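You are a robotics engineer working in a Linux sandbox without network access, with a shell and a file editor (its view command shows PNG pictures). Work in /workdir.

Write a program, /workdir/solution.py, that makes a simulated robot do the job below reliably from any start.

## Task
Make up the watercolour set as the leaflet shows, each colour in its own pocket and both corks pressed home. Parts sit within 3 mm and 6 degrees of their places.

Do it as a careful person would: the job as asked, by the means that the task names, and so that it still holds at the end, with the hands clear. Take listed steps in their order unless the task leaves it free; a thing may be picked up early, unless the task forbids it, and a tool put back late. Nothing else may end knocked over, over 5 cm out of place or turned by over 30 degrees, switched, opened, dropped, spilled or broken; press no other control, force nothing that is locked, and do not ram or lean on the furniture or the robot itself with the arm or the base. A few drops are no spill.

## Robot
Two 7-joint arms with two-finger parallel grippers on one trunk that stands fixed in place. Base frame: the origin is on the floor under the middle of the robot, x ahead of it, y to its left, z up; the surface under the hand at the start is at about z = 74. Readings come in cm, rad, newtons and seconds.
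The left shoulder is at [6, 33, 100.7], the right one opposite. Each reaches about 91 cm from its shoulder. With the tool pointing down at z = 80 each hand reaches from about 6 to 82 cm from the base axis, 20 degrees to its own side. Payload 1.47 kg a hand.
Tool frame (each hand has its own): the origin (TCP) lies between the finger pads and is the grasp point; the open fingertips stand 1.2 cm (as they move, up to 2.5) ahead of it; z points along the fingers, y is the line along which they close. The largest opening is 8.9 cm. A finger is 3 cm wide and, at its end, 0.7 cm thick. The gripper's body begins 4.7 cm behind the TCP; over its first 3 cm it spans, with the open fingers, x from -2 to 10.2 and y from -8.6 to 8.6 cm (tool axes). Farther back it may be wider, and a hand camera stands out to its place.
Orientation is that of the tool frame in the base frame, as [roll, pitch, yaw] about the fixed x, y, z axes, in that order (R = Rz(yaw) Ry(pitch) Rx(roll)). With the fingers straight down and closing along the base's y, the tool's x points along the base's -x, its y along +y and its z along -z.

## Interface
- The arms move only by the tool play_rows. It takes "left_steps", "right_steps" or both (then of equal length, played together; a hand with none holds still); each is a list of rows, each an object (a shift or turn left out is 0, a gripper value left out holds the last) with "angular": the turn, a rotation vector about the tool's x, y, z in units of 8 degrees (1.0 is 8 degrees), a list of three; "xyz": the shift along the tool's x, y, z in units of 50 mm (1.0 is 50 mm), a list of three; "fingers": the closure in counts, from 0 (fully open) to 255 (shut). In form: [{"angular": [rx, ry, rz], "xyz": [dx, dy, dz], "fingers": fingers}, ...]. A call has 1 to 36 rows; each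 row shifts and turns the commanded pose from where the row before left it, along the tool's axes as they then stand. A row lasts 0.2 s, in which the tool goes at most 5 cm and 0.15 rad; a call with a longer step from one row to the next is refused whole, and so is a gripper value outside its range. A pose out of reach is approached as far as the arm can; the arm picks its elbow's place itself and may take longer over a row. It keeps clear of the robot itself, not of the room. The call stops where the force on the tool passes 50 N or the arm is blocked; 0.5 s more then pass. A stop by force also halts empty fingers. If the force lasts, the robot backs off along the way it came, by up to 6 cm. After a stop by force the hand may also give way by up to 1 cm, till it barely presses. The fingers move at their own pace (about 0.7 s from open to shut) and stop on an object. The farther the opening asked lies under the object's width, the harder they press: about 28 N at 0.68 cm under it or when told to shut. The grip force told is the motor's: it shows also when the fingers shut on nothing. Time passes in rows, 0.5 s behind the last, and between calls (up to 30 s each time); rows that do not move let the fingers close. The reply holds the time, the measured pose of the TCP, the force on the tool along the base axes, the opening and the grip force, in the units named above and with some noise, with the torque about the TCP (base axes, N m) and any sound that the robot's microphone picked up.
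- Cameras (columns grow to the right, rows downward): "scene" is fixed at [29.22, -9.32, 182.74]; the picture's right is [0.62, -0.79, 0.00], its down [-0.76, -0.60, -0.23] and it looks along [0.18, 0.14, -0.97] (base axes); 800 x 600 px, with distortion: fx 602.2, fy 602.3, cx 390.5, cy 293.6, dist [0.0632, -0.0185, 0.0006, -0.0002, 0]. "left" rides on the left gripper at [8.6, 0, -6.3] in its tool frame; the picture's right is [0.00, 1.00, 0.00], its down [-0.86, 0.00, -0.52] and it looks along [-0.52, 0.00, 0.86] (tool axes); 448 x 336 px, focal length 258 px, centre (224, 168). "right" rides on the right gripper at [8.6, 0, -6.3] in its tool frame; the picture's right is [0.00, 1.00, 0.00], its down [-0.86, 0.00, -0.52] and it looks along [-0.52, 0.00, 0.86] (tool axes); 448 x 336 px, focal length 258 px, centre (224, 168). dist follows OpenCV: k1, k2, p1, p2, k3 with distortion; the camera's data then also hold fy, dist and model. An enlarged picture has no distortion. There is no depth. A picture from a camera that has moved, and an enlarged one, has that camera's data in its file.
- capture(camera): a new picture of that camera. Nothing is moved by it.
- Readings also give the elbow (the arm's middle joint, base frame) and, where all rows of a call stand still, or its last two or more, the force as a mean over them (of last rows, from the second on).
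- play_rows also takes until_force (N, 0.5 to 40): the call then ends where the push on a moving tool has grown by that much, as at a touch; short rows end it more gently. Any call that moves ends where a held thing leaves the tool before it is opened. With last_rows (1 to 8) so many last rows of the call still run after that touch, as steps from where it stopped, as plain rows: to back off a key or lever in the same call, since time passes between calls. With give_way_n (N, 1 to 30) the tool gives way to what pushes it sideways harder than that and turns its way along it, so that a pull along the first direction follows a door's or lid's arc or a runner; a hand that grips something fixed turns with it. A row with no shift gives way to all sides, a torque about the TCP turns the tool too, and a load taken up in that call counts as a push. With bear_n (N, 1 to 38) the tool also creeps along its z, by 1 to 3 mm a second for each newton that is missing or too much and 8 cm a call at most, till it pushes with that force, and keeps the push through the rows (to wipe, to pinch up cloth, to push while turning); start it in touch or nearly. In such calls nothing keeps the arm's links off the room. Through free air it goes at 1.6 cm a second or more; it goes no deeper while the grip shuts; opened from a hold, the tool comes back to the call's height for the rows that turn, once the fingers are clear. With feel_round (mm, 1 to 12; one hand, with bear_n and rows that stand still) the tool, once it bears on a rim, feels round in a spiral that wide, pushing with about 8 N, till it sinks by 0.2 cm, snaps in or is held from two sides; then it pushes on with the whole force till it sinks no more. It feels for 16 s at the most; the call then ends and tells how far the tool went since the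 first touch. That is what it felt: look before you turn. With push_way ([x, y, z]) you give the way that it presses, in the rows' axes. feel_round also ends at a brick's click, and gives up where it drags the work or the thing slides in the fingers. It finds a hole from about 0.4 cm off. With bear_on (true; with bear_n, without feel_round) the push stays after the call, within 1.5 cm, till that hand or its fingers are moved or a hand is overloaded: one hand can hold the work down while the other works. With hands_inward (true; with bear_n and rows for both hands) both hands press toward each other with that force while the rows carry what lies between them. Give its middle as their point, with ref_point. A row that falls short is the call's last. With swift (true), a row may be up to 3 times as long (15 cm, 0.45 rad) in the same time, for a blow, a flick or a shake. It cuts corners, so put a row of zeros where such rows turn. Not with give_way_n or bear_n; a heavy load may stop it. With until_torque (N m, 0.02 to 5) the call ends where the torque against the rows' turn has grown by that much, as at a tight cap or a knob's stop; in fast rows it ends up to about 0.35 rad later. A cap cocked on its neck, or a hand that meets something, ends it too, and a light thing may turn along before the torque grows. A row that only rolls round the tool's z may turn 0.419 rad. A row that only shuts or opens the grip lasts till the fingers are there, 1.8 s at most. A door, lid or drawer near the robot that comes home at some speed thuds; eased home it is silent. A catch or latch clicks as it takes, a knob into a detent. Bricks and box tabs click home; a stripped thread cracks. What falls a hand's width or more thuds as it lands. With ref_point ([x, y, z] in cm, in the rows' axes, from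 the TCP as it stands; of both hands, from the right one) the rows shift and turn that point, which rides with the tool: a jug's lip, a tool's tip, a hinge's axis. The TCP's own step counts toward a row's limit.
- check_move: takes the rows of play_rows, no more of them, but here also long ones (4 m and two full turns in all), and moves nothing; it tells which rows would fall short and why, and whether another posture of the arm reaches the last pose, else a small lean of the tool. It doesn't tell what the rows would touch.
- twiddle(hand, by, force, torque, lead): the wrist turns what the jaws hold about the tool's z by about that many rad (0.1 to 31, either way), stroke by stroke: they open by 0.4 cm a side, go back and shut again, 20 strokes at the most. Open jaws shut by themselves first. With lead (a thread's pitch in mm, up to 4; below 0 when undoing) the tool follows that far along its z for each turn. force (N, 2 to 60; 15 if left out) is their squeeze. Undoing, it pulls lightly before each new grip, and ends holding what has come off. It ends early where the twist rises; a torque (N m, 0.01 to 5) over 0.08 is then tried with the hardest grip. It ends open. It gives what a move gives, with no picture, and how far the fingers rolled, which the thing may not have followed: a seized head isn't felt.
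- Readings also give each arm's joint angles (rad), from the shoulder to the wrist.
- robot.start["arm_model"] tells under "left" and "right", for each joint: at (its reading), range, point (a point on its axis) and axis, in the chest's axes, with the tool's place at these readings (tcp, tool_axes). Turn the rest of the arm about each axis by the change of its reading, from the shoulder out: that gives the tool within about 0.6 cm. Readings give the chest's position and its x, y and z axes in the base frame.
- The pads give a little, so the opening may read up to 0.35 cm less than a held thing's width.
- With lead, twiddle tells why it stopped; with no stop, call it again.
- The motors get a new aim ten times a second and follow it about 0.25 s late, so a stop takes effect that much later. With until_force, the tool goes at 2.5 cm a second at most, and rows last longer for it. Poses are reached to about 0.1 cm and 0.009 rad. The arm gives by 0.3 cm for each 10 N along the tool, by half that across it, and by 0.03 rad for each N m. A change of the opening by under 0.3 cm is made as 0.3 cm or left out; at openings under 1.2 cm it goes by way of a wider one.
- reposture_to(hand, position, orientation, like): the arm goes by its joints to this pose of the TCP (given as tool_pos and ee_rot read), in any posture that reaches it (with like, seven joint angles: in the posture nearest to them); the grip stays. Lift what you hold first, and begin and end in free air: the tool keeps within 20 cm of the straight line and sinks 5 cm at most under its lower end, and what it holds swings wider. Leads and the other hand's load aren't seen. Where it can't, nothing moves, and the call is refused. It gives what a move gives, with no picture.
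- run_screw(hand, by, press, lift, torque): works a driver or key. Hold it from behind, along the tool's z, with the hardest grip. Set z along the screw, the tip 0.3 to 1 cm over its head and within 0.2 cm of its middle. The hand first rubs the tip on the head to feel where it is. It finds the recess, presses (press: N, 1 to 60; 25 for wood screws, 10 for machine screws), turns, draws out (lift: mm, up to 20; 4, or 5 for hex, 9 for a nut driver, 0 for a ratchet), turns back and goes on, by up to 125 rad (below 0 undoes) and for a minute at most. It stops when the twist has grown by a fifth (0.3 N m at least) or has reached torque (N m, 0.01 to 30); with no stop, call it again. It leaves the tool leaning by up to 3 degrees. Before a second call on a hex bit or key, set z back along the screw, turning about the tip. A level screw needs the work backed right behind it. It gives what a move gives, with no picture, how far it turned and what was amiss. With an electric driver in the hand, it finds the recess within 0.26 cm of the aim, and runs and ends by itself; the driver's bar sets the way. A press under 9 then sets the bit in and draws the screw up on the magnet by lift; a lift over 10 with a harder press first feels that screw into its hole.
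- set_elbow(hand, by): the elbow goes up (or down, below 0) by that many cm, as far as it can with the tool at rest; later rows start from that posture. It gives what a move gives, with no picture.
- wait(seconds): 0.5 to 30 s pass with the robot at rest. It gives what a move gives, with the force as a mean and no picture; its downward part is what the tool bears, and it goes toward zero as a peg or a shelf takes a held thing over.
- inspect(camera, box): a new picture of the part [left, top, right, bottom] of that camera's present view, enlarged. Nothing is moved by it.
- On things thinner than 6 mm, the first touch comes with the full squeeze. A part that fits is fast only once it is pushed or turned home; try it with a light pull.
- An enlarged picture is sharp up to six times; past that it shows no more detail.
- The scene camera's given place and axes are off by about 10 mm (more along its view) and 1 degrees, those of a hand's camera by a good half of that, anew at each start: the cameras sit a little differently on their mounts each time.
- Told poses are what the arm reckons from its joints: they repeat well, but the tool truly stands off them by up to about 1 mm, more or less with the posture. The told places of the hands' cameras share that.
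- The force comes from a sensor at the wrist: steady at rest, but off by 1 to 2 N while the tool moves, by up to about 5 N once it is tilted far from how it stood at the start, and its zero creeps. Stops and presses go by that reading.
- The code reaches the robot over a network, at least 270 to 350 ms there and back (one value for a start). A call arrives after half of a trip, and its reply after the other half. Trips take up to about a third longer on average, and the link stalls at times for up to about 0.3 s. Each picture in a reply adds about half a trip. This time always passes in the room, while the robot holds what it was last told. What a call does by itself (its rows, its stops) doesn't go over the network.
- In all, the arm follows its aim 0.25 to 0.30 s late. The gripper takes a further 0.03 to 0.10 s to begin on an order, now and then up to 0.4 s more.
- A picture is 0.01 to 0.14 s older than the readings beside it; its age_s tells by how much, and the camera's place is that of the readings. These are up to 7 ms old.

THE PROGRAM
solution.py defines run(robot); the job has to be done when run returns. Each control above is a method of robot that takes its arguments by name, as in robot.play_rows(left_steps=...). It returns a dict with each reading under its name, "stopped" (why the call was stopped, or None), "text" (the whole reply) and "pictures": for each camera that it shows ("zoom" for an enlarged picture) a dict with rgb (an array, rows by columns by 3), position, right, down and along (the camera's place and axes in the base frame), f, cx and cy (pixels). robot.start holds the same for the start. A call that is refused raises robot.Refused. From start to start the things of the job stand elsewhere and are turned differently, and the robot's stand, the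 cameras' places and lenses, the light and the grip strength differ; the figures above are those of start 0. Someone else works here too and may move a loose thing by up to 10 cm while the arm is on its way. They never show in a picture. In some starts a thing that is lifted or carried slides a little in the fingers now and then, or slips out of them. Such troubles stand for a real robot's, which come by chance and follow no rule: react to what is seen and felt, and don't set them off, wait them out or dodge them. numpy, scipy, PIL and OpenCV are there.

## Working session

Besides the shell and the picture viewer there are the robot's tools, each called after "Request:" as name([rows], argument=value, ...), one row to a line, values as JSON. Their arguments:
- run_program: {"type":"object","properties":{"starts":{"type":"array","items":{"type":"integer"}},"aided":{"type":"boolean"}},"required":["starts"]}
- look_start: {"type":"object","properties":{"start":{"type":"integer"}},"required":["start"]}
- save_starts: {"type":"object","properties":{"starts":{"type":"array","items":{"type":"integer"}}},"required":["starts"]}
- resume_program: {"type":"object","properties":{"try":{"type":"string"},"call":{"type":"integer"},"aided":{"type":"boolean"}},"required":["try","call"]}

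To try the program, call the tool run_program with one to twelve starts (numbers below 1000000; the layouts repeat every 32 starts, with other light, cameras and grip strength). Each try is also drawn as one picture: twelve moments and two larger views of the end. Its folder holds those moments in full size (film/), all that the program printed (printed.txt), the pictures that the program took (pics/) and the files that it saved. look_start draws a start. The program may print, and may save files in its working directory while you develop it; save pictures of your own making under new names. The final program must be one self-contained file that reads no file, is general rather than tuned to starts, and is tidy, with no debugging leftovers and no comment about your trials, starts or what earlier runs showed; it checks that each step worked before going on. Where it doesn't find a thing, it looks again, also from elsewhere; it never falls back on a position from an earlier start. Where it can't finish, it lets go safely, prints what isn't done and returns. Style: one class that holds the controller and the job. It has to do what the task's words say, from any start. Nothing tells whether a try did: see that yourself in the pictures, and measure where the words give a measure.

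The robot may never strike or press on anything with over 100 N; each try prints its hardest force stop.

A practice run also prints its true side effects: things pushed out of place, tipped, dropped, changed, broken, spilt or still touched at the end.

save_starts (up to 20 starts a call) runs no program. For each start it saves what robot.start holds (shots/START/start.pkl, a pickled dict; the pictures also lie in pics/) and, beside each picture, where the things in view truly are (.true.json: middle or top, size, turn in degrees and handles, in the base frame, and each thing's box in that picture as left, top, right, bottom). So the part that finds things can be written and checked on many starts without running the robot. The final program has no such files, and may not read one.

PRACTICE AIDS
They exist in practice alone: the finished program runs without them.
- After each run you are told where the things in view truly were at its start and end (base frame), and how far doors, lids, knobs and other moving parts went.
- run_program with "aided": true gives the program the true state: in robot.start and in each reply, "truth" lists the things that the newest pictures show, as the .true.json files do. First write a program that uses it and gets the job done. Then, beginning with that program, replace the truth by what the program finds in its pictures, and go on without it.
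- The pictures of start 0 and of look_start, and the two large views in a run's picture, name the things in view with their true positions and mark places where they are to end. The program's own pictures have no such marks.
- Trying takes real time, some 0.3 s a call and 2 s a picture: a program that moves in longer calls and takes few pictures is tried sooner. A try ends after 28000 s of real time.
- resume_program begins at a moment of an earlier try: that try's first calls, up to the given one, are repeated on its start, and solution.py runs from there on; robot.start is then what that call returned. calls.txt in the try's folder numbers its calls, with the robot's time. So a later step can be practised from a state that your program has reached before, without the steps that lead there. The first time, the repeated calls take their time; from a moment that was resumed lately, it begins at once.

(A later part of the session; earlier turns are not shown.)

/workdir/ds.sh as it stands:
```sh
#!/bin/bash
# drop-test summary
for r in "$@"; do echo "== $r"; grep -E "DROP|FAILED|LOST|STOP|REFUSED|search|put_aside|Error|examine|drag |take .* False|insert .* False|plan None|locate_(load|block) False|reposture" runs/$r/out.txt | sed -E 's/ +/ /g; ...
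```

Request:
run_program(starts=[14,15,19,26], aided=true)

```text
start 14: the program ran to its end; ended at 1370 s after 539 calls; force stops 0; side effects: none; picture: runs/020_start14/film.png
truly, at the start (base frame, cm): beech paint block middle [52.7, -20.3, 76.1], turned 7.0 degrees; yellow paint pan middle [50.9, 14.4, 74.9], turned -74.0 degrees; orange paint pan middle [63.6, 1.5, 74.9], turned -11.0 degrees; red paint pan middle [44.2, 30.1, 74.9], turned -41.0 degrees; pink paint pan middle [40.1, -7.4, 74.9], turned 125.0 degrees; purple paint pan middle [55.2, 3.2, 74.9], turned -56.0 degrees; blue paint pan middle [43.7, 3.8, 74.9], turned 117.0 degrees; green paint pan middle [66.9, 8.9, 74.9], turned 4.0 degrees; black paint pan middle [61.7, 11.6, 74.9], turned -29.0 degrees; teal water jar middle [58.7, -44.5, 76.0], turned 85.0 degrees; grey water jar middle [49.6, -56.3, 76.0], turned 121.0 degrees; mixing dish middle [49.1, -41.4, 74.9], turned -42.0 degrees; wash brush middle [65.3, -36.4, 80.9], turned -66.0 degrees; cork stopper middle [69.7, -53.4, 75.0], turned 134.0 degrees; cork stopper middle [41.6, -35.2, 75.0], turned -46.0 degrees; leaflet middle [83.5, 3.0, 87.3], turned -82.0 degrees
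truly, at the end (base frame, cm): beech paint block middle [52.7, -20.3, 76.1], turned 7.0 degrees; yellow paint pan middle [40.8, -18.4, 76.7], turned 7.0 degrees; orange paint pan middle [44.8, -17.9, 76.7], turned 7.0 degrees; red paint pan middle [48.8, -17.4, 76.7], turned 7.0 degrees; pink paint pan middle [52.8, -16.9, 76.7], turned -173.0 degrees; purple paint pan middle [41.6, -25.1, 76.7], turned -173.0 degrees; blue paint pan middle [45.6, -24.6, 76.7], turned -173.0 degrees; green paint pan middle [49.5, -24.2, 76.7], turned 7.0 degrees; black paint pan middle [53.5, -23.6, 76.7], turned 7.0 degrees; teal water jar middle [57.9, -16.1, 77.8], turned 116.0 degrees; grey water jar middle [63.9, -15.4, 77.8], turned 159.0 degrees; mixing dish middle [59.6, -23.2, 76.7], turned -66.0 degrees; wash brush middle [65.5, -22.5, 82.1], turned -156.0 degrees; cork stopper middle [57.9, -16.1, 80.0], turned 81.0 degrees; cork stopper middle [63.9, -15.4, 80.0], turned -27.0 degrees; drilled brush block middle [65.3, -36.4, 75.5], turned -66.0 degrees
The set is made up.

start 15: the program ran to its end; ended at 1625 s after 738 calls; force stops 0; side effects: none; picture: runs/020_start15/film.png
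truly, at the start (base frame, cm): beech paint block middle [56.3, 3.1, 76.1], turned -92.0 degrees; yellow paint pan middle [44.8, 52.0, 74.9], turned 157.0 degrees; orange paint pan middle [37.5, 1.2, 74.9], turned 178.0 degrees; red paint pan middle [44.4, 37.4, 74.9], turned 160.0 degrees; pink paint pan middle [65.3, 23.3, 74.9], turned -115.0 degrees; purple paint pan middle [71.5, 7.8, 74.9], turned -128.0 degrees; blue paint pan middle [58.9, 41.1, 74.9], turned 32.0 degrees; green paint pan middle [59.5, 21.6, 74.9], turned 96.0 degrees; black paint pan middle [48.5, 24.0, 74.9], turned -39.0 degrees; teal water jar middle [41.5, -16.2, 76.0], turned 79.0 degrees; grey water jar middle [49.4, -29.9, 76.0], turned 25.0 degrees; mixing dish middle [72.2, -22.2, 74.9], turned -154.0 degrees; wash brush middle [62.6, -18.0, 80.9], turned -107.0 degrees; cork stopper middle [56.3, -36.3, 75.0], turned 147.0 degrees; cork stopper middle [79.3, -27.4, 75.0], turned 86.0 degrees; drilled brush block middle [62.6, -18.0, 75.5], turned -107.0 degrees
truly, at the end (base frame, cm): beech paint block middle [56.3, 3.2, 76.1], turned -92.0 degrees; yellow paint pan middle [60.2, 14.6, 76.7], turned -92.0 degrees; orange paint pan middle [60.0, 10.6, 76.7], turned 88.0 degrees; red paint pan middle [59.8, 6.6, 76.7], turned 88.0 degrees; pink paint pan middle [59.7, 2.6, 76.7], turned 88.0 degrees; purple paint pan middle [53.3, 14.8, 76.7], turned -92.0 degrees; blue paint pan middle [53.2, 10.9, 76.7], turned -92.0 degrees; green paint pan middle [53.0, 6.8, 76.7], turned 87.0 degrees; black paint pan middle [52.9, 2.9, 76.7], turned -92.0 degrees; teal water jar middle [59.7, -2.6, 77.8], turned -134.0 degrees; grey water jar middle [59.5, -8.6, 77.8], turned 75.0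 degrees; mixing dish middle [52.5, -3.1, 76.7], turned -116.0 degrees; wash brush middle [52.2, -9.1, 82.1], turned -94.0 degrees; cork stopper middle [59.7, -2.6, 80.0], turned -179.0 degrees; cork stopper middle [78.7, -28.4, 75.0], turned -177.0 degrees
Not done: second cork

start 19: the program ran to its end; ended at 1074 s after 484 calls; force stops 0; side effects: none; picture: runs/020_start19/film.png
truly, at the start (base frame, cm): beech paint block middle [54.0, -5.2, 76.1], turned -168.0 degrees; yellow paint pan middle [70.1, 26.7, 74.9], turned -35.0 degrees; orange paint pan middle [58.2, 38.2, 74.9], turned -22.0 degrees; red paint pan middle [43.6, 12.0, 74.9], turned 56.0 degrees; pink paint pan middle [49.7, 21.2, 74.9], turned -117.0 degrees; purple paint pan middle [38.9, 28.4, 74.9], turned 82.0 degrees; blue paint pan middle [46.5, 36.5, 74.9], turned -124.0 degrees; green paint pan middle [68.8, 9.2, 74.9], turned -110.0 degrees; black paint pan middle [59.9, 12.5, 74.9], turned -49.0 degrees; teal water jar middle [75.5, -15.5, 76.0], turned 107.0 degrees; grey water jar middle [57.0, -46.9, 76.0], turned 30.0 degrees; mixing dish middle [38.5, -21.9, 74.9], turned -147.0 degrees; wash brush middle [58.6, -28.1, 80.9], turned -59.0 degrees; cork stopper middle [49.9, -22.4, 75.0], turned 6.0 degrees; cork stopper middle [35.8, -34.6, 75.0], turned 82.0 degrees; drilled brush block middle [58.6, -28.1, 75.5], turned -59.0 degrees
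truly, at the end (base frame, cm): beech paint block middle [54.0, -5.2, 76.1], turned -168.0 degrees; yellow paint pan middle [66.1, -6.0, 76.7], turned 12.0 degrees; orange paint pan middle [62.2, -6.9, 76.7], turned 12.0 degrees; red paint pan middle [58.3, -7.8, 76.7], turned 12.0 degrees; pink paint pan middle [54.3, -8.6, 76.7], turned -168.0 degrees; purple paint pan middle [64.6, 0.6, 76.7], turned 12.0 degrees; blue paint pan middle [60.8, -0.3, 76.7], turned -168.0 degrees; green paint pan middle [56.9, -1.1, 76.7], turned 12.0 degrees; black paint pan middle [52.9, -2.0, 76.7], turned 12.0 degrees; teal water jar middle [49.3, -9.8, 77.8], turned 66.0 degrees; grey water jar middle [43.5, -11.1, 77.8], turned -41.0 degrees; mixing dish middle [47.0, -3.0, 76.7], turned -102.0 degrees; wash brush middle [41.1, -4.2, 82.1], turned -25.0 degrees; cork stopper middle [49.3, -9.8, 80.0], turned 20.0 degrees; cork stopper middle [43.5, -11.1, 80.0], turned 115.0 degrees; drilled brush block middle [58.6, -28.1, 75.5], turned -59.0 degrees
The set is made up.

start 26: the program ran to its end; ended at 1634 s after 646 calls; force stops 0; side effects: none; picture: runs/020_start26/film.png
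truly, at the start (base frame, cm): beech paint block middle [66.5, -2.8, 76.1], turned -60.0 degrees; yellow paint pan middle [53.5, 23.3, 74.9], turned 140.0 degrees; orange paint pan middle [44.3, 19.7, 74.9], turned -18.0 degrees; red paint pan middle [48.9, -14.9, 74.9], turned 145.0 degrees; pink paint pan middle [44.5, 41.9, 74.9], turned -50.0 degrees; purple paint pan middle [54.5, 31.8, 74.9], turned -166.0 degrees; blue paint pan middle [44.6, 32.3, 74.9], turned -8.0 degrees; green paint pan middle [41.4, -3.6, 74.9], turned 5.0 degrees; black paint pan middle [65.6, 21.1, 74.9], turned 77.0 degrees; teal water jar middle [47.1, 0.2, 76.0], turned 16.0 degrees; grey water jar middle [49.1, -38.1, 76.0], turned 62.0 degrees; mixing dish middle [60.7, -46.6, 74.9], turned 3.0 degrees; wash brush middle [74.1, -27.9, 80.9], turned -80.0 degrees; cork stopper middle [52.0, -26.9, 75.0], turned 24.0 degrees; cork stopper middle [75.2, -39.0, 75.0], turned -141.0 degrees
truly, at the end (base frame, cm): beech paint block middle [66.5, -2.8, 76.1], turned -60.0 degrees; yellow paint pan middle [63.7, 8.9, 76.7], turned 120.0 degrees; orange paint pan middle [65.7, 5.5, 76.7], turned -60.0 degrees; red paint pan middle [67.7, 2.0, 76.7], turned 120.0 degrees; pink paint pan middle [69.7, -1.4, 76.7], turned -60.0 degrees; purple paint pan middle [57.8, 5.5, 76.7], turned 120.0 degrees; blue paint pan middle [59.8, 2.0, 76.7], turned -60.0 degrees; green paint pan middle [61.8, -1.4, 76.7], turned 120.0 degrees; black paint pan middle [63.8, -4.9, 76.7], turned 120.0 degrees; teal water jar middle [72.5, -5.8, 77.8], turned 0.0 degrees; grey water jar middle [75.5, -11.0, 77.8], turned 71.0 degrees; mixing dish middle [71.8, -10.2, 79.3], turned 78.0 degrees; wash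 brush middle [69.7, -15.3, 82.1], turned 173.0 degrees; cork stopper middle [75.5, -11.0, 80.0], turned 28.0 degrees; cork stopper middle [72.5, -5.8, 80.0], turned -113.0 degrees
Not done: dish
```

```bash
cd /workdir && ls && wc -l src/*.py && cat build.sh && ./ds.sh 020_start15 020_start26 | cut -c1-220 | head -150
```

```text
__pycache__
base.py
build.sh
cal0.pkl
ck.py
dev.py
drag.py
drop.py
ds.sh
e1.py
e2.py
e3.py
e4.py
e5.py
e50.py
e51.py
e52.py
e53.py
e54.py
e55.py
e56.py
e57.py
e6.py
ed.py
ef.py
final.py
harness.py
lib0.py
pics
rows.pkl
runs
shots
sm.sh
solution.py
src
src_v012
start0
t1.py
t10.py
t11.py
t12.py
t13.py
t14.py
t15.py
t16.py
t17.py
t18.py
t19.py
t2.py
t20.py
t21.py
t22.py
t23.py
t24.py
t25.py
t26.py
t27.py
t28.py
t29.py
t3.py
t30.py
t31.py
t32.py
t33.py
t34.py
t35.py
t36.py
t37.py
t38.py
t39.py
t4.py
t40.py
t41.py
t42.py
t43.py
t44.py
t45.py
t46.py
t5.py
t6.py
t7.py
t8.py
t9.py
    88 src/10_head.py
    24 src/20_init.py
   127 src/30_geom.py
   196 src/40_motion.py
   151 src/50_vision.py
   276 src/60_find.py
   188 src/70_plan.py
   259 src/75_fallen.py
   521 src/80_job.py
     4 src/90_run.py
  1834 total
#!/bin/bash
cd /workdir; cat src/*.py > final.py
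if [ "$1" = final ]; then cp final.py solution.py; else cat final.py harness.py $1 > solution.py; fi
python3 -m py_compile solution.py
== 020_start15
[46] search yellow pan True
[54] DROP yellow pan False [47.23 45.92 80.6 -0.68 1.22]
[55] holding LOST 3.40
[56] reposture -0.94
[68] examine yellow pan [47.52 42.15 75.3 ] ([47.48 42.23 75.3 ] [-0.88 0.47 0. ]) T[47.5, 42.3, 75.3] y2.0 t90 z[74.0, 76.6]
[68] turn plan None
[68] drag plan (left [47.48 42.23 79.03 0.22 0. ] [-2.47 2.47 0. ])
[73] drag yellow pan True
[83] examine yellow pan [47.62 42.37 75.3 ] ([47.5 42.24 75.3 ] [-0.88 0.48 0. ]) T[47.5, 42.3, 75.3] y-27.0 t90 z[74.0, 76.6]
[83] reposture -0.20
[104] examine yellow pan [49.26 44.31 75.8 ] ([49.38 44.52 74.9 ] [0. 0. 1.]) T[49.4, 44.7, 74.9] y-68.0 t0 z[74.0, 75.8]
[126] DROP orange pan False [38.55 1.51 79.82 -1.25 0.7 ]
[127] holding LOST 4.40
[128] reposture -0.95
[140] examine orange pan [39.43 -0.74 74.9 ] ([39.39 -0.9 74.9 ] [ 0. -0. 1.]) T[39.4, -0.8, 74.9] y108.0 t0 z[74.0, 75.8]
[162] DROP red pan True [61.02 3.83 83.78 0.24 1.25]
[163] holding LOST 4.40
[164] reposture -1.45
[176] examine red pan [66.44 -0.86 74.9 ] ([66.66 -0.89 74.9 ] [0. 0. 1.]) T[66.7, -0.8, 74.9] y78.0 t0 z[74.0, 75.8]
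[266] STOP play_rows stopped in row 3 (left hand): the held thing left the tool; the commanded pose is now the measured one
[267] holding LOST 4.64
[267] take teal jar False 4.64
[283] examine teal jar [ 41.86 -15.99 76. ] ([ 41.78 -15.99 76. ] [0. 0. 1.]) T[41.8, -16.0, 76.0] y135.0 t0 z[74.0, 78.0]
[291] DROP teal jar True [53.15 -6.11 82.93 -0.22 1.25]
[292] holding LOST 4.64
[303] examine teal jar [54.04 -6.57 78.5 ] ([53.96 -6.53 78.4 ] [-0.98 0.19 0. ]) T[54.0, -6.5, 78.5] y79.0 t90 z[76.5, 80.5]
[303] turn plan None
[303] drag plan (left [53.96 -6.53 82.73 -0.69 0. ] [-1.34 3.23 0. ])
[311] drag teal jar True
[321] examine teal jar [53.96 -5.88 78.5 ] ([53.96 -5.88 78.28] [-0.98 0.2 0. ]) T[54.0, -5.8, 78.5] y79.0 t91 z[76.0, 80.9]
[343] examine teal jar [40.75 -6.37 75.9 ] ([40.71 -6.37 75.9 ] [-0.47 0.88 0. ]) T[40.8, -6.5, 75.9] y29.0 t91 z[73.5, 78.2]
[343] reposture 0.19
[366] examine teal jar [39.17 -5.01 76. ] ([39.09 -5.01 76. ] [0. 0. 1.]) T[39.1, -5.0, 76.0] y-151.0 t0 z[74.0, 78.0]
[431] DROP second cork False [ 78.95 -27.12 80.59 1.06 1.25]
[432] holding LOST 4.08
[445] examine second cork [ 80.64 -25.9 75.05] ([ 79.93 -25.61 75.05] [0. 0. 1.]) T[59.7, -2.6, 80.0] y-179.0 t0 z[78.9, 81.0] | T[79.9, -25.5, 75.5] 
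[451] holding LOST 4.00
[452] take second cork False 4.00
[468] examine second cork [ 80.04 -26. 75.05] ([ 79.47 -25.61 75.62] [ 0.06 -1. 0. ]) T[59.7, -2.6, 80.0] y-179.0 t0 z[78.9, 81.0] | T[79.4, -25.6, 75
[468] turn plan None
[468] drag plan (right [ 80.26 -25.53 79.92 0.1 0.21] [-2.47 -2.47 0. ])
[473] drag second cork True
[485] examine second cork [ 79.56 -25.93 75.05] ([ 79.48 -25.6 75.62] [ 0.06 -1. 0. ]) T[59.7, -2.6, 80.0] y-179.0 t0 z[78.9, 81.0] | T[79.4, -25.6, 7
[485] turn plan None
[485] drag plan (right [ 80.28 -25.52 79.92 0.1 0.21] [-2.47 -2.47 0. ])
[490] drag second cork True
[502] examine second cork [ 79.63 -28.65 75.05] ([ 79.5 -28.73 75.05] [0. 0. 1.]) T[59.7, -2.6, 80.0] y-179.0 t0 z[78.9, 81.0] | T[79.0, -28.7, 75.0] 
[508] holding LOST 4.08
[509] take second cork False 4.08
[521] examine second cork [ 79.56 -28.68 75.05] ([ 79.68 -28.8 75.05] [0. 0. 1.]) T[59.7, -2.6, 80.0] y-179.0 t0 z[78.9, 81.0] | T[79.1, -28.6, 75.0] 
[527] holding LOST 4.00
[528] take second cork False 4.00
[540] examine second cork [ 79.73 -28.86 75.05] ([ 79.68 -28.77 75.05] [0. 0. 1.]) T[59.7, -2.6, 80.0] y-179.0 t0 z[78.9, 81.0] | T[79.1, -28.6, 75.0]
[546] holding LOST 4.08
[547] take second cork False 4.08
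[559] examine second cork [ 79.55 -28.59 75.05] ([ 79.47 -28.51 75.05] [0. 0. 1.]) T[59.7, -2.6, 80.0] y-179.0 t0 z[78.9, 81.0] | T[79.1, -28.5, 75.0]
[559] drag plan (right [ 80.26 -28.46 78.78 0.06 0.21] [-3.5 0. 0. ])
[564] drag second cork True
[576] examine second cork [ 79.25 -28.68 75.05] ([ 79.29 -28.55 75.05] [0. 0. 1.]) T[59.7, -2.6, 80.0] y-179.0 t0 z[78.9, 81.0] | T[78.8, -28.6, 75.0]
[612] holding LOST 4.00
[613] take second cork False 4.00
[625] examine second cork [ 79.4 -28.61 75.05] ([ 79.4 -28.69 75.05] [0. 0. 1.]) T[59.7, -2.6, 80.0] y-179.0 t0 z[78.9, 81.0] | T[78.8, -28.5, 75.0] y
[631] holding LOST 4.00
[632] take second cork False 4.00
[644] examine second cork [ 79.48 -28.47 75.05] ([ 79.44 -28.63 75.05] [0. 0. 1.]) T[59.7, -2.6, 80.0] y-179.0 t0 z[78.9, 81.0] | T[78.9, -28.5, 75.0]
[650] holding LOST 4.00
[651] take second cork False 4.00
[663] examine second cork [ 79.34 -28.48 75.05] ([ 79.42 -28.64 75.05] [0. 0. 1.]) T[59.7, -2.6, 80.0] y-179.0 t0 z[78.9, 81.0] | T[78.8, -28.5, 75.0]
[663] drag plan (right [ 80.21 -28.59 78.78 0.06 0.21] [-3.5 0. 0. ])
[668] drag second cork True
[680] examine second cork [ 79.05 -28.65 75.05] ([ 79.2 -28.64 75.05] [0. 0. 1.]) T[59.7, -2.6, 80.0] y-179.0 t0 z[78.9, 81.0] | T[78.6, -28.5, 75.0] 
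[686] holding LOST 4.00
[687] take second cork False 4.00
[699] examine second cork [ 79.15 -28.63 75.05] ([ 79.23 -28.59 75.05] [0. 0. 1.]) T[59.7, -2.6, 80.0] y-179.0 t0 z[78.9, 81.0] | T[78.6, -28.5, 75.0]
[705] holding LOST 4.08
[706] take second cork False 4.08
[718] examine second cork [ 79.09 -28.54 75.05] ([ 79.21 -28.62 75.05] [0. 0. 1.]) T[59.7, -2.6, 80.0] y-179.0 t0 z[78.9, 81.0] | T[78.6, -28.4, 75.0]
[724] holding LOST 4.08
[725] take second cork False 4.08
[737] examine second cork [ 79.18 -28.42 75.05] ([ 79.26 -28.58 75.05] [0. 0. 1.]) T[59.7, -2.6, 80.0] y-179.0 t0 z[78.9, 81.0] | T[78.7, -28.4, 75.0]
== 020_start26
[52] DROP yellow pan False [57.86 16.91 80.31 -0.42 0.7 ]
[53] holding LOST 4.39
[64] examine yellow pan [60.23 15.69 75.3 ] ([60.35 15.66 74.9 ] [-0. 0. 1.]) T[60.4, 15.8, 74.9] y152.0 t0 z[74.0, 75.8]
[156] DROP green pan False [50.74 -2.74 83.75 -1.38 1.25]
[157] holding LOST 4.39
[158] reposture -1.26
[170] examine green pan [48.65 -4.08 74.9 ] ([48.61 -4.11 74.9 ] [ 0. 0. -1.]) T[48.7, -3.9, 74.9] y59.0 t180 z[74.0, 75.9]
[170] turn plan None
[170] drag plan (right [48.61 -4.11 78.23 0.33 0. ] [-2.47 -2.47 0. ])
[178] drag green pan True
[188] examine green pan [48.4 -4.34 74.9 ] ([48.45 -4.29 74.9 ] [ 0. 0. -1.]) T[48.5, -4.2, 74.9] y59.0 t180 z[74.0, 75.9]
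[188] reposture 0.19
[209] examine green pan [46.62 -9.87 75.3 ] ([46.54 -9.91 75.8 ] [-0.38 0.92 0. ]) T[46.6, -9.7, 75.8] y-157.0 t90 z[74.0, 77.6]
[209] reposture 0.16
[230] examine green pan [46.73 -9.91 75.3 ] ([46.53 -9.91 74.9 ] [0. 0. 1.]) T[46.6, -9.8, 74.9] y-157.0 t0 z[74.0, 75.8]
[253] DROP black pan True [61.13 2.87 83.26 -0.63 0.7 ]
[254] holding LOST 4.39
[265] examine black pan [65. 0.5 77.9] ([64.5 0.49 77.92] [0.49 0.11 0.86]) T[64.6, 0.6, 78.0] y17.0 t30 z[76.6, 79.5]
[265] turn plan None
[265] drag plan (left [64.5 0.49 81.84 -0.51 0. ] [-1.34 -3.23 0. ])
[270] drag black pan True
[280] examine black pan [64.6 0.43 77.5 ] ([64.52 0.39 77.4 ] [0. 0. 1.]) T[64.7, 0.5, 77.5] y28.0 t0 z[76.6, 78.4]
[302] examine black pan [ 56.68 -14.36 74.9 ] ([ 56.98 -14.32 74.9 ] [ 0. -0. 1.]) T[57.0, -14.2, 74.9] y104.0 t0 z[74.0, 75.8]
[343] STOP play_rows stopped in row 6 (right hand): the held thing left the tool; the commanded pose is now the measured one
[343] travel FAILED right [ 75.01 -10.94 83.19 -0.48 0.21] [ 55.77 -30.68 85.18 -0.22 0.21] (-1.95 -0.35 2.01 2.28 0.49 0.56 -0.07)
[344] holding LOST 4.57
[344] insert grey jar False T[49.6, -39.0, 75.9] y150.0 t90 z[73.7, 78.1]
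[354] examine grey jar [ 49.37 -39.06 75.9 ] ([ 49.49 -39.1 75.9 ] [-0.53 -0.85 0. ]) T[49.6, -39.0, 75.9] y150.0 t90 z[73.7, 78.1]
[354] turn plan None
[354] drag plan (right [ 49.49 -39.1 80.23 -0.14 0. ] [-3.5 0. 0. ])
[359] drag grey jar True
[369] examine grey jar [ 50.08 -39.44 75.9 ] ([ 49.26 -38.99 75.9 ] [-0.53 -0.85 0. ]) T[49.4, -38.9, 75.9] y155.0 t91 z[73.5, 78.2]
[369] reposture 0.08
[390] examine grey jar [ 54.24 -38.84 76. ] ([ 54.2 -38.76 76. ] [0. 0. 1.]) T[54.2, -38.6, 76.0] y91.0 t0 z[74.0, 78.0]
[453] DROP dish True [ 70.48 -12.41 84.52 0.23 1.25]
[454] holding LOST 6.01
[465] examine dish [ 71.05 -12.25 79.2 ] ([ 71.17 -12.33 79.34] [-0.94 -0.35 0. ]) T[71.1, -12.2, 79.2] y111.0 t90 z[76.3, 82.1]
[465] turn plan None
[465] drag plan (right [ 71.17 -12.33 84.37 0.31 0. ] [-2.47 2.47 0. ])
[470] drag dish True
[482] examine dish [70.43 7.49 76.6 ] None T[71.8, -10.2, 79.3] y78.0 t62 z[75.6, 83.0]
[492] examine dish [75.68 -1.51 76.6 ] None T[71.8, -10.2, 79.3] y78.0 t62 z[75.6, 83.0]
[504] examine dish [71.16 4.88 76.6 ] None T[71.8, -10.2, 79.3] y78.0 t62 z[75.6, 83.0]
[514] examine dish [ 70.93 -10.51 77.55] None T[71.8, -10.2, 79.3] y78.0 t62 z[75.6, 83.0]
[522] examine dish [ 70.91 -20.37 76.6 ] None T[71.8, -10.2, 79.3] y78.0 t62 z[75.6, 83.0]
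[532] examine dish [73.39 4.59 76.6 ] None T[71.8, -10.2, 79.3] y78.0 t62 z[75.6, 83.0]
[548] examine dish [78.57 -6.52 76.6 ] None T[71.8, -10.2, 79.3] y78.0 t62 z[75.6, 83.0]
[558] examine dish [84.07 -0.27 76.6 ] ([83.99 -0.57 76.6 ] [-0.99 0.1 0. ]) T[71.8, -10.2, 79.3] y78.0 t62 z[75.6, 83.0]
[558] turn plan None
[558] drag plan None
[558] drag dish False
[566] DROP brush False [ 72.07 -22.7 85.26 0.78 1.25]
[567] holding LOST 1.91
[578] examine brush [ 73.03 -21.79 74.6 ] ([ 73.03 -21.91 74.6 ] [-0.71 -0.7 0. ]) T[73.1, -21.7, 74.6] y-46.0 t90 z[73.9, 75.4]
[578] turn plan None
[578] drag plan (right [ 73.03 -21.91 77.63 0.16 0. ] [-3.23 -1.34 0. ])
[583] drag brush True
[593] examine brush [ 73.1 -21.8 74.6] ([ 72.97 -21.93 74.6 ] [-0.71 -0.7 0. ]) T[73.0, -21.8, 74.6] y-46.0 t90 z[73.9, 75.4]
[613] examine brush [ 59.47 -25.66 74.6 ] ([ 59.51 -25.82 74.6 ] [-0.22 0.98 0. ]) T[59.5, -25.7, 74.6] y-167.0 t90 z[73.9, 75.4]
[625] reposture 0.13
[631] reposture 0.11
[635] reposture 0.20
[641] reposture 0.01
[645] examine dish [84.61 4.95 76.6 ] ([84.49 4.86 76.6 ] [-1. 0.1 0. ]) T[71.8, -10.2, 79.3] y78.0 t62 z[75.6, 83.0]
[645] turn plan None
[645] drag plan None
[645] drag dish False
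```

```bash
cd /workdir && cat src/10_head.py src/20_init.py src/30_geom.py src/40_motion.py
```

```text
"""Makes up the watercolour set as its leaflet shows.

Lengths are in cm, angles in rad. A pose is a 4 x 4 matrix in the base frame. A thing's own frame
has its origin in the middle of its foot. A stance (x, y, z, heading, tilt) is a pose of a tool:
the hand camera lies toward the heading, and the tilt swings the fingers that way.
"""
import itertools

import cv2
import numpy as np
from scipy.optimize import least_squares
from scipy.spatial.transform import Rotation

TABLE = 74.0
TABLE_EDGE = 30.0       # the table begins about so far ahead
SIDE = {"left": 1, "right": -1}
UP = np.array([0.0, 0.0, 1.0])

# The hand camera in its tool's frame: right, down, along and place.
MOUNT = np.array([[0, -0.85628, -0.51651, 8.6], [1, 0, 0, 0], [0, -0.51651, 0.85628, -6.3], [0, 0, 0, 1]])

# Per kind: half length, half width, corner radius and height of the body.
BODY = {
    "pan": (1.3, 1.8, 0.0, 1.8),
    "jar": (1.9, 1.9, 1.9, 4.0),
    "cork": (1.62, 1.62, 1.62, 2.1),
    "dish": (2.6, 2.6, 2.6, 1.9),
    "brush": (0.6, 0.6, 0.6, 12.6),
    "holder": (3.0, 3.0, 0.0, 3.0),
    "socket": (1.0, 1.0, 1.0, 1.6),
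    "block": (15.0, 7.0, 0.0, 2.6),
}

# The round parts as stacks of cylinders: radius, lower end and upper end.
CYLINDERS = {
    "jar": ((1.88, 0.0, 3.9),),
    "cork": ((1.33, 0.0, 0.9), (1.59, 0.9, 2.1)),
    "dish": ((2.6, 0.0, 1.9),),
    "brush": ((0.58, 0.0, 9.6), (0.5, 9.6, 11.2)),
}

# The leaflet's steps in their order: each part's kind and where its foot belongs on the block.
PARTS = {
    "yellow pan": ("pan", (-11.6, 3.4, 1.8)),
    "orange pan": ("pan", (-7.6, 3.4, 1.8)),
    "red pan": ("pan", (-3.6, 3.4, 1.8)),
    "pink pan": ("pan", (0.4, 3.4, 1.8)),
    "purple pan": ("pan", (-11.6, -3.4, 1.8)),
    "blue pan": ("pan", (-7.6, -3.4, 1.8)),
    "green pan": ("pan", (-3.6, -3.4, 1.8)),
    "black pan": ("pan", (0.4, -3.4, 1.8)),
    "teal jar": ("jar", (5.6, 3.6, 1.8)),
    "grey jar": ("jar", (11.6, 3.6, 1.8)),
    "first cork": ("cork", (5.6, 3.6, 4.9)),
    "second cork": ("cork", (11.6, 3.6, 4.9)),
    "dish": ("dish", (6.4, -3.6, 1.8)),
    "brush": ("brush", (12.4, -3.6, 1.8)),
}
CORKED = {"first cork": "teal jar", "second cork": "grey jar"}

# What a thing's top looks like beside the table: its kind, hue in degrees (None: no hue), and the
# bounds of its saturation, its lightness and how much lighter its second zone is (natural logs).
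LOOKS = {
    "yellow pan": ("pan", 85, (0.35, 3.5), (-1.0, 0.8), (-0.2, 1.3)),
    "orange pan": ("pan", 48, (0.35, 3.0), (-1.2, 0.6), (0.08, 1.4)),
    "red pan": ("pan", 2, (0.35, 3.0), (-1.5, 0.4), (0.1, 1.8)),
    "pink pan": ("pan", -32, (0.2, 1.2), (-0.5, 0.9), (-0.3, 0.7)),
    "purple pan": ("pan", -66, (0.25, 2.5), (-1.4, 0.5), (-0.1, 1.7)),
    "blue pan": ("pan", -108, (0.3, 2.5), (-1.4, 0.5), (0.0, 1.7)),
    "green pan": ("pan", 145, (0.3, 3.0), (-1.4, 0.4), (0.1, 1.7)),
    "black pan": ("pan", None, (0.0, 0.2), (-2.0, 0.1), (0.2, 2.4)),
    "teal jar": ("jar", 180, (0.12, 2.0), (-1.2, 0.9), (-2.6, -0.25)),
    "grey jar": ("jar", None, (0.0, 0.2), (-0.9, 0.6), (-2.6, -0.25)),
    "cork": ("cork", 61, (0.27, 1.1), (-0.8, 0.6), (-0.5, 0.7)),
    "dish": ("dish", None, (0.0, 0.18), (-0.25, 1.0), (-1.2, -0.06)),
    "holder": ("holder", 48, (0.0, 0.45), (-1.0, 0.4), (-2.4, -0.1)),
    "block": ("block", 53, (0.28, 1.1), (-1.0, 0.6), (-1.0, 1.0)),
}

# The leaflet's board: half its width, its height, and how far it leans back for each cm up.
LEAFLET_HALF, LEAFLET_HEIGHT, LEAFLET_LEAN = 21.0, 26.5, 0.505

ARM_LENGTH = 64.6       # shoulder to wrist, all but stretched
POCKET_DEPTH = {"pan": 0.8, "jar": 0.8, "dish": 0.8, "cork": 0.9, "brush": 2.4}
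GRIP_HEIGHT = {"pan": 0.95, "jar": 1.6, "dish": 0.95, "cork": 1.1, "brush": 6.4}
RISE = {"pan": 5.0, "jar": 5.0, "dish": 5.0, "cork": 5.0, "brush": 8.0}
MOST_TILT = {"pan": 30, "jar": 42, "dish": 30, "cork": 24, "brush": 42}
LOW_TILTS = np.radians(np.arange(-33, 52, 6))       # with the fingertips at the table, the hand clears it at these


class WatercolourJob:
    """Finds the parts with the hand cameras and puts them into the block, one at a time."""

    def __init__(self, robot):
        self.robot = robot
        self.readings = dict(robot.start)
        self.bias = {hand: np.zeros(3) for hand in SIDE}   # the camera's reckoning less the arm's
        self.command = {hand: self.told_pose(hand) for hand in SIDE}
        self.stance = {}
        self.home_angles = {}
        self.mount_error = {hand: np.eye(4) for hand in SIDE}
        self.table_colour = {}
        self.block = None
        self.leaflet = None
        self.table_outline = None
        self.loose = {}         # name: pose, of what stands on the table
        self.astray = {}        # name: where it was last, of the parts that may lie anyhow
        self.lying = {}         # name: pose, of those that were found but couldn't be taken
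        self.misses = dict.fromkeys(PARTS, 0)       # grips in a row that came to nothing
        self.placed = set()
        self.held = None        # name and pose in the tool's frame
        self.hand = None        # the hand that is out over the table

    # ------------------------------------------------------------------ geometry

    @staticmethod
    def pose(place=(0, 0, 0), turn=(0, 0, 0)):
        """The pose with this place and this rotation vector."""
        result = np.eye(4)
        result[:3, :3] = cv2.Rodrigues(np.array(turn, float))[0]
        result[:3, 3] = place
        return result

    @staticmethod
    def apply(pose, points):
        return np.asarray(points, float) @ pose[:3, :3].T + pose[:3, 3]

    @staticmethod
    def yaw(pose):
        return np.arctan2(pose[1, 0], pose[0, 0])

    @staticmethod
    def wrap(angle, period=2 * np.pi):
        return (angle + period / 2) % period - period / 2

    def upright(self, x, y, z, yaw=0.0):
        return self.pose((x, y, z), (0, 0, yaw))

    def tool_pose(self, stance):
        x, y, z, heading, tilt = stance
        return self.upright(x, y, z, heading) @ self.pose(turn=(0, -tilt, 0)) @ np.diag([1.0, -1, -1, 1])

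    @staticmethod
    def ring(radius, z, x=0.0, y=0.0, count=36):
        """Points on a level circle, each with its tangent."""
        a = np.arange(count) * 2 * np.pi / count
        return np.c_[x + radius * np.cos(a), y + radius * np.sin(a), z + 0 * a, -np.sin(a), np.cos(a), 0 * a]

    @staticmethod
    def rectangle(half_x, half_y, z, x=0.0, y=0.0, step=0.3):
        """Points on a level rectangle, each with its tangent."""
        rows = []
        for sign in (-1, 1):
            rows += [(x + sign * half_x, y + t, z, 0, sign, 0)
                     for t in np.linspace(0.25 - half_y, half_y - 0.25, int(2 * half_y / step))]
            rows += [(x + t, y + sign * half_y, z, -sign, 0, 0)
                     for t in np.linspace(0.25 - half_x, half_x - 0.25, int(2 * half_x / step))]
        return np.array(rows)

    def top_edges(self, kind):
        """The edges on a thing's top face, in its own frame."""
        top = BODY[kind][3]
        if kind == "pan":
            return self.rectangle(1.1, 1.6, top)
        if kind == "jar":
            return np.vstack([self.ring(1.75, top), self.ring(1.36, top)])
        if kind == "cork":
            return self.ring(1.58, top)
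        if kind == "dish":
            return np.vstack([self.ring(2.62, top), self.ring(2.3, top)])
        if kind == "holder":
            return self.rectangle(3.0, 3.0, top)
        edges = [self.rectangle(15.0, 7.0, top, step=0.5)]
        for part, (x, y, _) in PARTS.values():
            half_x, half_y = BODY[part][0] + 0.09, BODY[part][1] + 0.09
            if part == "pan":
                edges.append(self.rectangle(half_x, half_y, top, x, y, 0.4))
            elif part in ("jar", "dish"):
                edges.append(self.ring(half_x, top, x, y))
        return np.vstack(edges)

    def load_edges(self, kind, camera):
        """The edges of a held part that a camera at this place sees, all in the part's own frame."""
        def facing(edges, sign=1):
            toward = camera[:2] - edges[:, :2]
            cosine = (edges[:, 4] * toward[:, 0] - edges[:, 3] * toward[:, 1]) / np.linalg.norm(toward, axis=1)
            return edges[sign * (cosine - 0.15) > 0]

        def rings(*sizes):
            return np.vstack([self.ring(radius, z, count=48) for radius, z in sizes])

        if kind == "pan":
            foot, rim, paint = (self.rectangle(1.3 - inset, 1.8 - inset, z, step=0.2)
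                                for inset, z in ((0.025, 0.025), (0.04, 1.775), (0.2, 1.8)))
            return np.vstack([facing(foot), facing(rim, -1), paint])
        if kind == "jar":
            return np.vstack([facing(rings((1.89, 0))), rings((1.75, 4.0), (1.36, 4.0))])
        if kind == "dish":
            return np.vstack([facing(rings((2.59, 0.02))), rings((2.6, 1.9), (2.3, 1.9))])
        if kind == "cork":
            return np.vstack([facing(rings((1.585, 0.91))), facing(rings((1.54, 2.1)), -1)])
        sides = [(0, y, z, 0, 0, 1) for y in (-0.59, 0.59) for z in np.arange(0.4, 4.5, 0.25)]
        arcs = rings((0.58, 0), (0.56, 8.0), (0.56, 9.6))
        return np.vstack([sides, arcs[arcs[:, 0] > 0.3]])

    def outline(self, kind, camera):
        """All edges of a part that a camera at this place sees, in the part's own frame."""
        def lines(spots, low, high):
            return np.array([(x, y, z, 0, 0, 1) for x, y in spots for z in np.arange(low + 0.2, high, 0.35)])

        if kind == "pan":
            corners = itertools.product((-1.28, 1.28), (-1.78, 1.78))
            edges = [self.rectangle(1.28, 1.78, z, step=0.4) for z in (0.0, 1.8)]
            edges += [lines(corners, 0.0, 1.8), self.rectangle(1.1, 1.6, 1.8, step=0.6)]
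        else:
            mouth = {"jar": 1.36, "dish": 2.3}.get(kind)
            edges = [self.ring(mouth, CYLINDERS[kind][0][2], count=24)] if mouth else []
            for radius, low, high in CYLINDERS[kind]:
                spread = np.arccos(radius / max(np.linalg.norm(camera[:2]), radius))
                sides = np.arctan2(camera[1], camera[0]) + np.array([-spread, spread])
                edges += [self.ring(radius, z, count=int(16 * radius)) for z in (low, high)]
                edges.append(lines(radius * np.c_[np.cos(sides), np.sin(sides)], low, high))
        edges = np.vstack(edges)
        toward = camera - edges[:, :3]
        toward /= np.linalg.norm(toward, axis=1, keepdims=True)
        x, y, z = (edges[:, None, :3] + np.geomspace(0.1, 3, 6)[:, None] * toward[:, None]).T
        if kind == "pan":
            inside = (abs(x) < 1.27) & (abs(y) < 1.77) & (abs(z - 0.9) < 0.89)
        else:
            inside = np.any([(np.hypot(x, y) < radius - 0.01) & (low + 0.01 < z) & (z < high - 0.01)
                             for radius, low, high in CYLINDERS[kind]], 0)
        return edges[~inside.any(0)]

    def hull(self, kind):
        """Points round the foot and the top of a thing's body, in its own frame."""
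        half_x, half_y, radius, top = BODY[kind]
        if radius:
            return np.vstack([self.ring(radius, z, count=12)[:, :3] for z in (0, top)])
        return np.array(list(itertools.product((-half_x, 0, half_x), (-half_y, 0, half_y), (0, top))))

    # ------------------------------------------------------------------ moving

    def call(self, control, **arguments):
        reply = getattr(self.robot, control)(**arguments)
        self.readings.update(reply)
        return reply

    def told_pose(self, hand):
        turn = Rotation.from_euler("xyz", self.readings[hand + "_ee_rot"]).as_rotvec()
        return self.pose(self.readings[hand + "_tool_pos"] + self.bias[hand], turn)

    def opening(self, hand):
        return self.readings[hand + "_opening"]

    @staticmethod
    def fingertip(opening):
        """How far the fingertips stand ahead of the TCP at this opening."""
        return np.sqrt(5.5 ** 2 - (opening / 2 - 0.9) ** 2) - 3.0

    @staticmethod
    def counts(opening):
        return int(np.clip(round(255 * (1 - opening / 8.9)), 0, 255))

    @staticmethod
    def between(stances, step, turn):
        """The way through these stances in steps of at most step cm and turn rad, without the first."""
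        way = []
        for a, b in itertools.pairwise(np.array(stances, float)):
            count = int(max(np.linalg.norm((b - a)[:3]) / step, np.linalg.norm((b - a)[3:]) / turn)) + 1
            way += list(np.linspace(a, b, count + 1)[1:])
        return way

    @staticmethod
    def turn_between(a, b):
        """The rotation vector, in the axes of pose a, that leads to pose b."""
        return Rotation.from_matrix(a[:3, :3].T @ b[:3, :3]).as_rotvec()

    def play(self, hand, poses, opening=None, give=0.4, **options):
        """Plays rows through these poses. Tells whether the call ran through and the tool got within give."""
        start = self.command[hand]
        shift, turn = (np.linalg.inv(start) @ poses[0])[:3, 3], self.turn_between(start, poses[0])
        count = int(max(np.linalg.norm(shift) / 4.9, np.linalg.norm(turn) / 0.145)) + 1
        poses = [start @ self.pose(shift * k / count, turn * k / count) for k in range(1, count)] + poses
        for first in range(0, len(poses), 36):
            chain = [self.command[hand]] + poses[first:first + 36]
            rows = [{"xyz": ((np.linalg.inv(a) @ b)[:3, 3] / 5).tolist(),
                     "angular": (np.degrees(self.turn_between(a, b)) / 8).tolist()} for a, b in itertools.pairwise(chain)]
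            if opening is not None:
                rows[0]["fingers"] = self.counts(opening)
            stopped = self.call("play_rows", **{hand + "_steps": rows}, **options)["stopped"]
            told = self.told_pose(hand)
            if stopped or np.linalg.norm(told[:3, 3] - chain[-1][:3, 3]) > give:
                self.resume_from(hand, told, chain, "until_force" in options and "as was asked" in str(stopped))
                return False
            self.command[hand] = chain[-1]
        return True

    def resume_from(self, hand, told, chain, on_line):
        """After a call that ended early, takes the commanded pose to be where the tool got."""
        place, way = told[:3, 3], (chain[-1] - chain[0])[:3, 3]
        if on_line:
            place = chain[0][:3, 3] + way * ((place - chain[0][:3, 3]) @ way) / (way @ way)
        if max(np.linalg.norm(self.turn_between(chain[0], pose)) for pose in chain) < 0.001:
            self.stance[hand] = np.r_[place, self.stance[hand][3:]]
            self.command[hand] = self.pose(place - chain[0][:3, 3]) @ chain[0]
        else:
            outward = self.outward(hand, place)
            heading = outward + self.wrap(np.arctan2(told[0, 1], -told[1, 1]) - outward)
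            self.stance[hand], self.command[hand] = np.r_[place, heading, np.arctan2(told[2, 0], -told[2, 2])], told

    def move(self, hand, *stances, step=4.0, **options):
        """Moves the tool in straight lines through these stances."""
        way = self.between([self.stance[hand], *stances], step, 0.13)
        if not self.play(hand, [self.tool_pose(stance) for stance in way], **options):
            return False
        self.stance[hand] = way[-1]
        return True

    def shift(self, hand, by, **options):
        return self.move(hand, self.stance[hand] + np.r_[by, 0, 0], **options)

    def grip(self, hand, opening):
        self.call("play_rows", **{hand + "_steps": [{"fingers": self.counts(opening)}]})

    def touch_down(self, hand, depth, force):
        """Lowers the tool gently by up to depth. Tells whether it met something."""
        return not self.shift(hand, -depth * UP, step=0.12, until_force=force)

    def joint_frames(self, hand, angles):
        """The tool's pose, and each joint's axis with a point on it, at these joint angles."""
        model = self.robot.start["arm_model"][hand]
        frame, points, axes = self.pose(self.robot.start["chest position"]), [], []
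        for axis, point, reading, angle in zip(model["axis"], model["point"], model["at"], angles):
            points.append(self.apply(frame, point))
            axes.append(frame[:3, :3] @ axis)
            turn = self.pose(turn=np.multiply(axis, angle - reading))
            turn[:3, 3] = point - turn[:3, :3] @ point
            frame = frame @ turn
        tool = self.pose(model["tcp"])
        tool[:3, :3] = np.transpose(model["tool_axes"])
        return frame @ tool, np.array(points), np.array(axes)

    def ease(self, hand, angles, stances):
        """Follows these stances as the arm does, by the least joint motion. Gives the least room that the
        joints keep to their ends, to a folded elbow and to a straight wrist."""
        low, high = np.transpose(self.robot.start["arm_model"][hand]["range"])
        low[5], high[3], least = 0.0, 3.0, np.inf
        for stance in self.between(stances, 3.0, 0.1):
            goal, (tool, points, axes) = self.tool_pose(stance), self.joint_frames(hand, angles)
            slopes = np.vstack([np.cross(axes, tool[:3, 3] - points).T / 100, axes.T])
            error = np.r_[(goal - tool)[:3, 3] / 100, tool[:3, :3] @ self.turn_between(tool, goal)]
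            angles = angles + slopes.T @ np.linalg.solve(slopes @ slopes.T + 1e-4 * np.eye(6), error)
            least = min(least, *(angles - low), *(high - angles))
        return least

    def shoulder(self, hand):
        return np.add(self.robot.start["chest position"], self.robot.start["arm_model"][hand]["point"][0])

    def home(self, hand):
        return np.array([50.0, 48.0 * SIDE[hand], 108.0, 0.0, 0.0])

    def take_posture(self, hand, swing):
        """Takes the arm home by its joints, with the elbow swung outward by so much from straight up."""
        goal = self.tool_pose(self.home(hand))

        def misfit(angles):
            tool, points, _ = self.joint_frames(hand, angles)
            arm, elbow = points[4] - points[0], points[3] - points[0]
            outward = np.cross(UP, arm) * SIDE[hand]
            upward = np.cross(arm, outward) * SIDE[hand] / np.linalg.norm(arm)
            swung = np.arctan2(elbow @ outward, elbow @ upward)
            return np.r_[tool[:3, 3] - goal[:3, 3], 10 * (tool - goal)[:3, :3].ravel(), 10 * (swung - swing)]

        like = self.home_angles[hand] = least_squares(misfit, [-1.5, 0.6, 1.6, 1.7, -0.5, 1.4, 0.3]).x
        try:
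            self.call("reposture_to", hand=hand, position=goal[:3, 3].tolist(), like=like.tolist(),
                      orientation=Rotation.from_matrix(goal[:3, :3]).as_euler("xyz").tolist())
        except self.robot.Refused:
            return False
        self.command[hand], self.stance[hand] = goal, self.home(hand)
        return True

    def get_ready(self, hand):
        """Lifts the tool well clear of everything and takes it home, in a posture that leaves all joints room."""
        start = self.told_pose(hand)
        self.command[hand], self.stance[hand] = start, np.array([45, 40 * SIDE[hand], 110, 0, 0.0])
        corners = [(*start[:3, 3], 0, 0), (*start[:2, 3], 110, 0, 0), self.stance[hand]]
        self.play(hand, [self.pose(s[:3] - start[:3, 3]) @ start for s in self.between(corners, 4.0, 1.0)])
        for swing in (0.6, 0.3, 0.6, 0.8, 0.6, 0.15, 0.6):
            if self.take_posture(hand, swing) and swing == 0.6:
                return
        self.move(hand, self.home(hand))

    def use(self, hand, *stances):
        """Makes this the hand that is out over the table (None: neither), in a fit posture for these stances."""
        if self.hand not in (None, hand):
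            other = self.hand
            self.travel(other, self.home(other))
            if self.readings[other + "_joint angles"][1] < 0.2:
                self.get_ready(other)
        self.hand = hand
        if stances and not self.held:
            now = self.ease(hand, self.readings[hand + "_joint angles"], [self.stance[hand], *stances])
            if now < 0.2 and self.ease(hand, self.home_angles[hand], [self.home(hand), *stances]) > now + 0.1:
                self.note("reposture", now)
                self.get_ready(hand)

    def travel(self, hand, goal, opening=None):
        """Takes the tool to a stance along a way that keeps it and its load clear of everything."""
        for last_try in (bool(self.held), True):
            way = self.find_way(hand, self.stance[hand], np.array(goal), max(self.opening(hand), opening or 0))
            if way is not None and self.move(hand, *way, opening=opening, step=3.0 if self.held else 4.5):
                return True
            if last_try:
                return False
            self.get_ready(hand)

    def look(self, hand, at=None):
        """A picture from the hand's camera; with at, enlarged to just take in these points."""
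        if at is None:
            view = self.as_view(hand, self.call("capture", camera=hand)["pictures"][hand])
            self.bias[hand] += 0.3 * (view["tool"] - self.told_pose(hand))[:3, 3]
            off = (view["tool"] - self.command[hand])[:3, 3]
            off -= 0.6 * np.clip(off, -0.08, 0.08)
            self.command[hand] = self.pose(off) @ self.command[hand]
            self.stance[hand] = self.stance[hand] + np.r_[off, 0, 0]
            return view
        lens = self.robot.start["pictures"][hand]
        local = self.apply(np.linalg.inv(self.told_pose(hand) @ MOUNT @ self.mount_error[hand]), at)
        pixels = local[:, :2] / local[:, 2:] * lens["f"] + (lens["cx"], lens["cy"])
        size = np.array(lens["rgb"].shape[1::-1])
        half = size * min(0.5, ((np.ptp(pixels, axis=0) / 2 + 16) / size).max())
        middle = np.clip((pixels.min(0) + pixels.max(0)) / 2, half, size - half)
        box = np.r_[middle - half, middle + half].round().astype(int).tolist()
        return self.as_view(hand, self.call("inspect", camera=hand, box=box)["pictures"]["zoom"])
```

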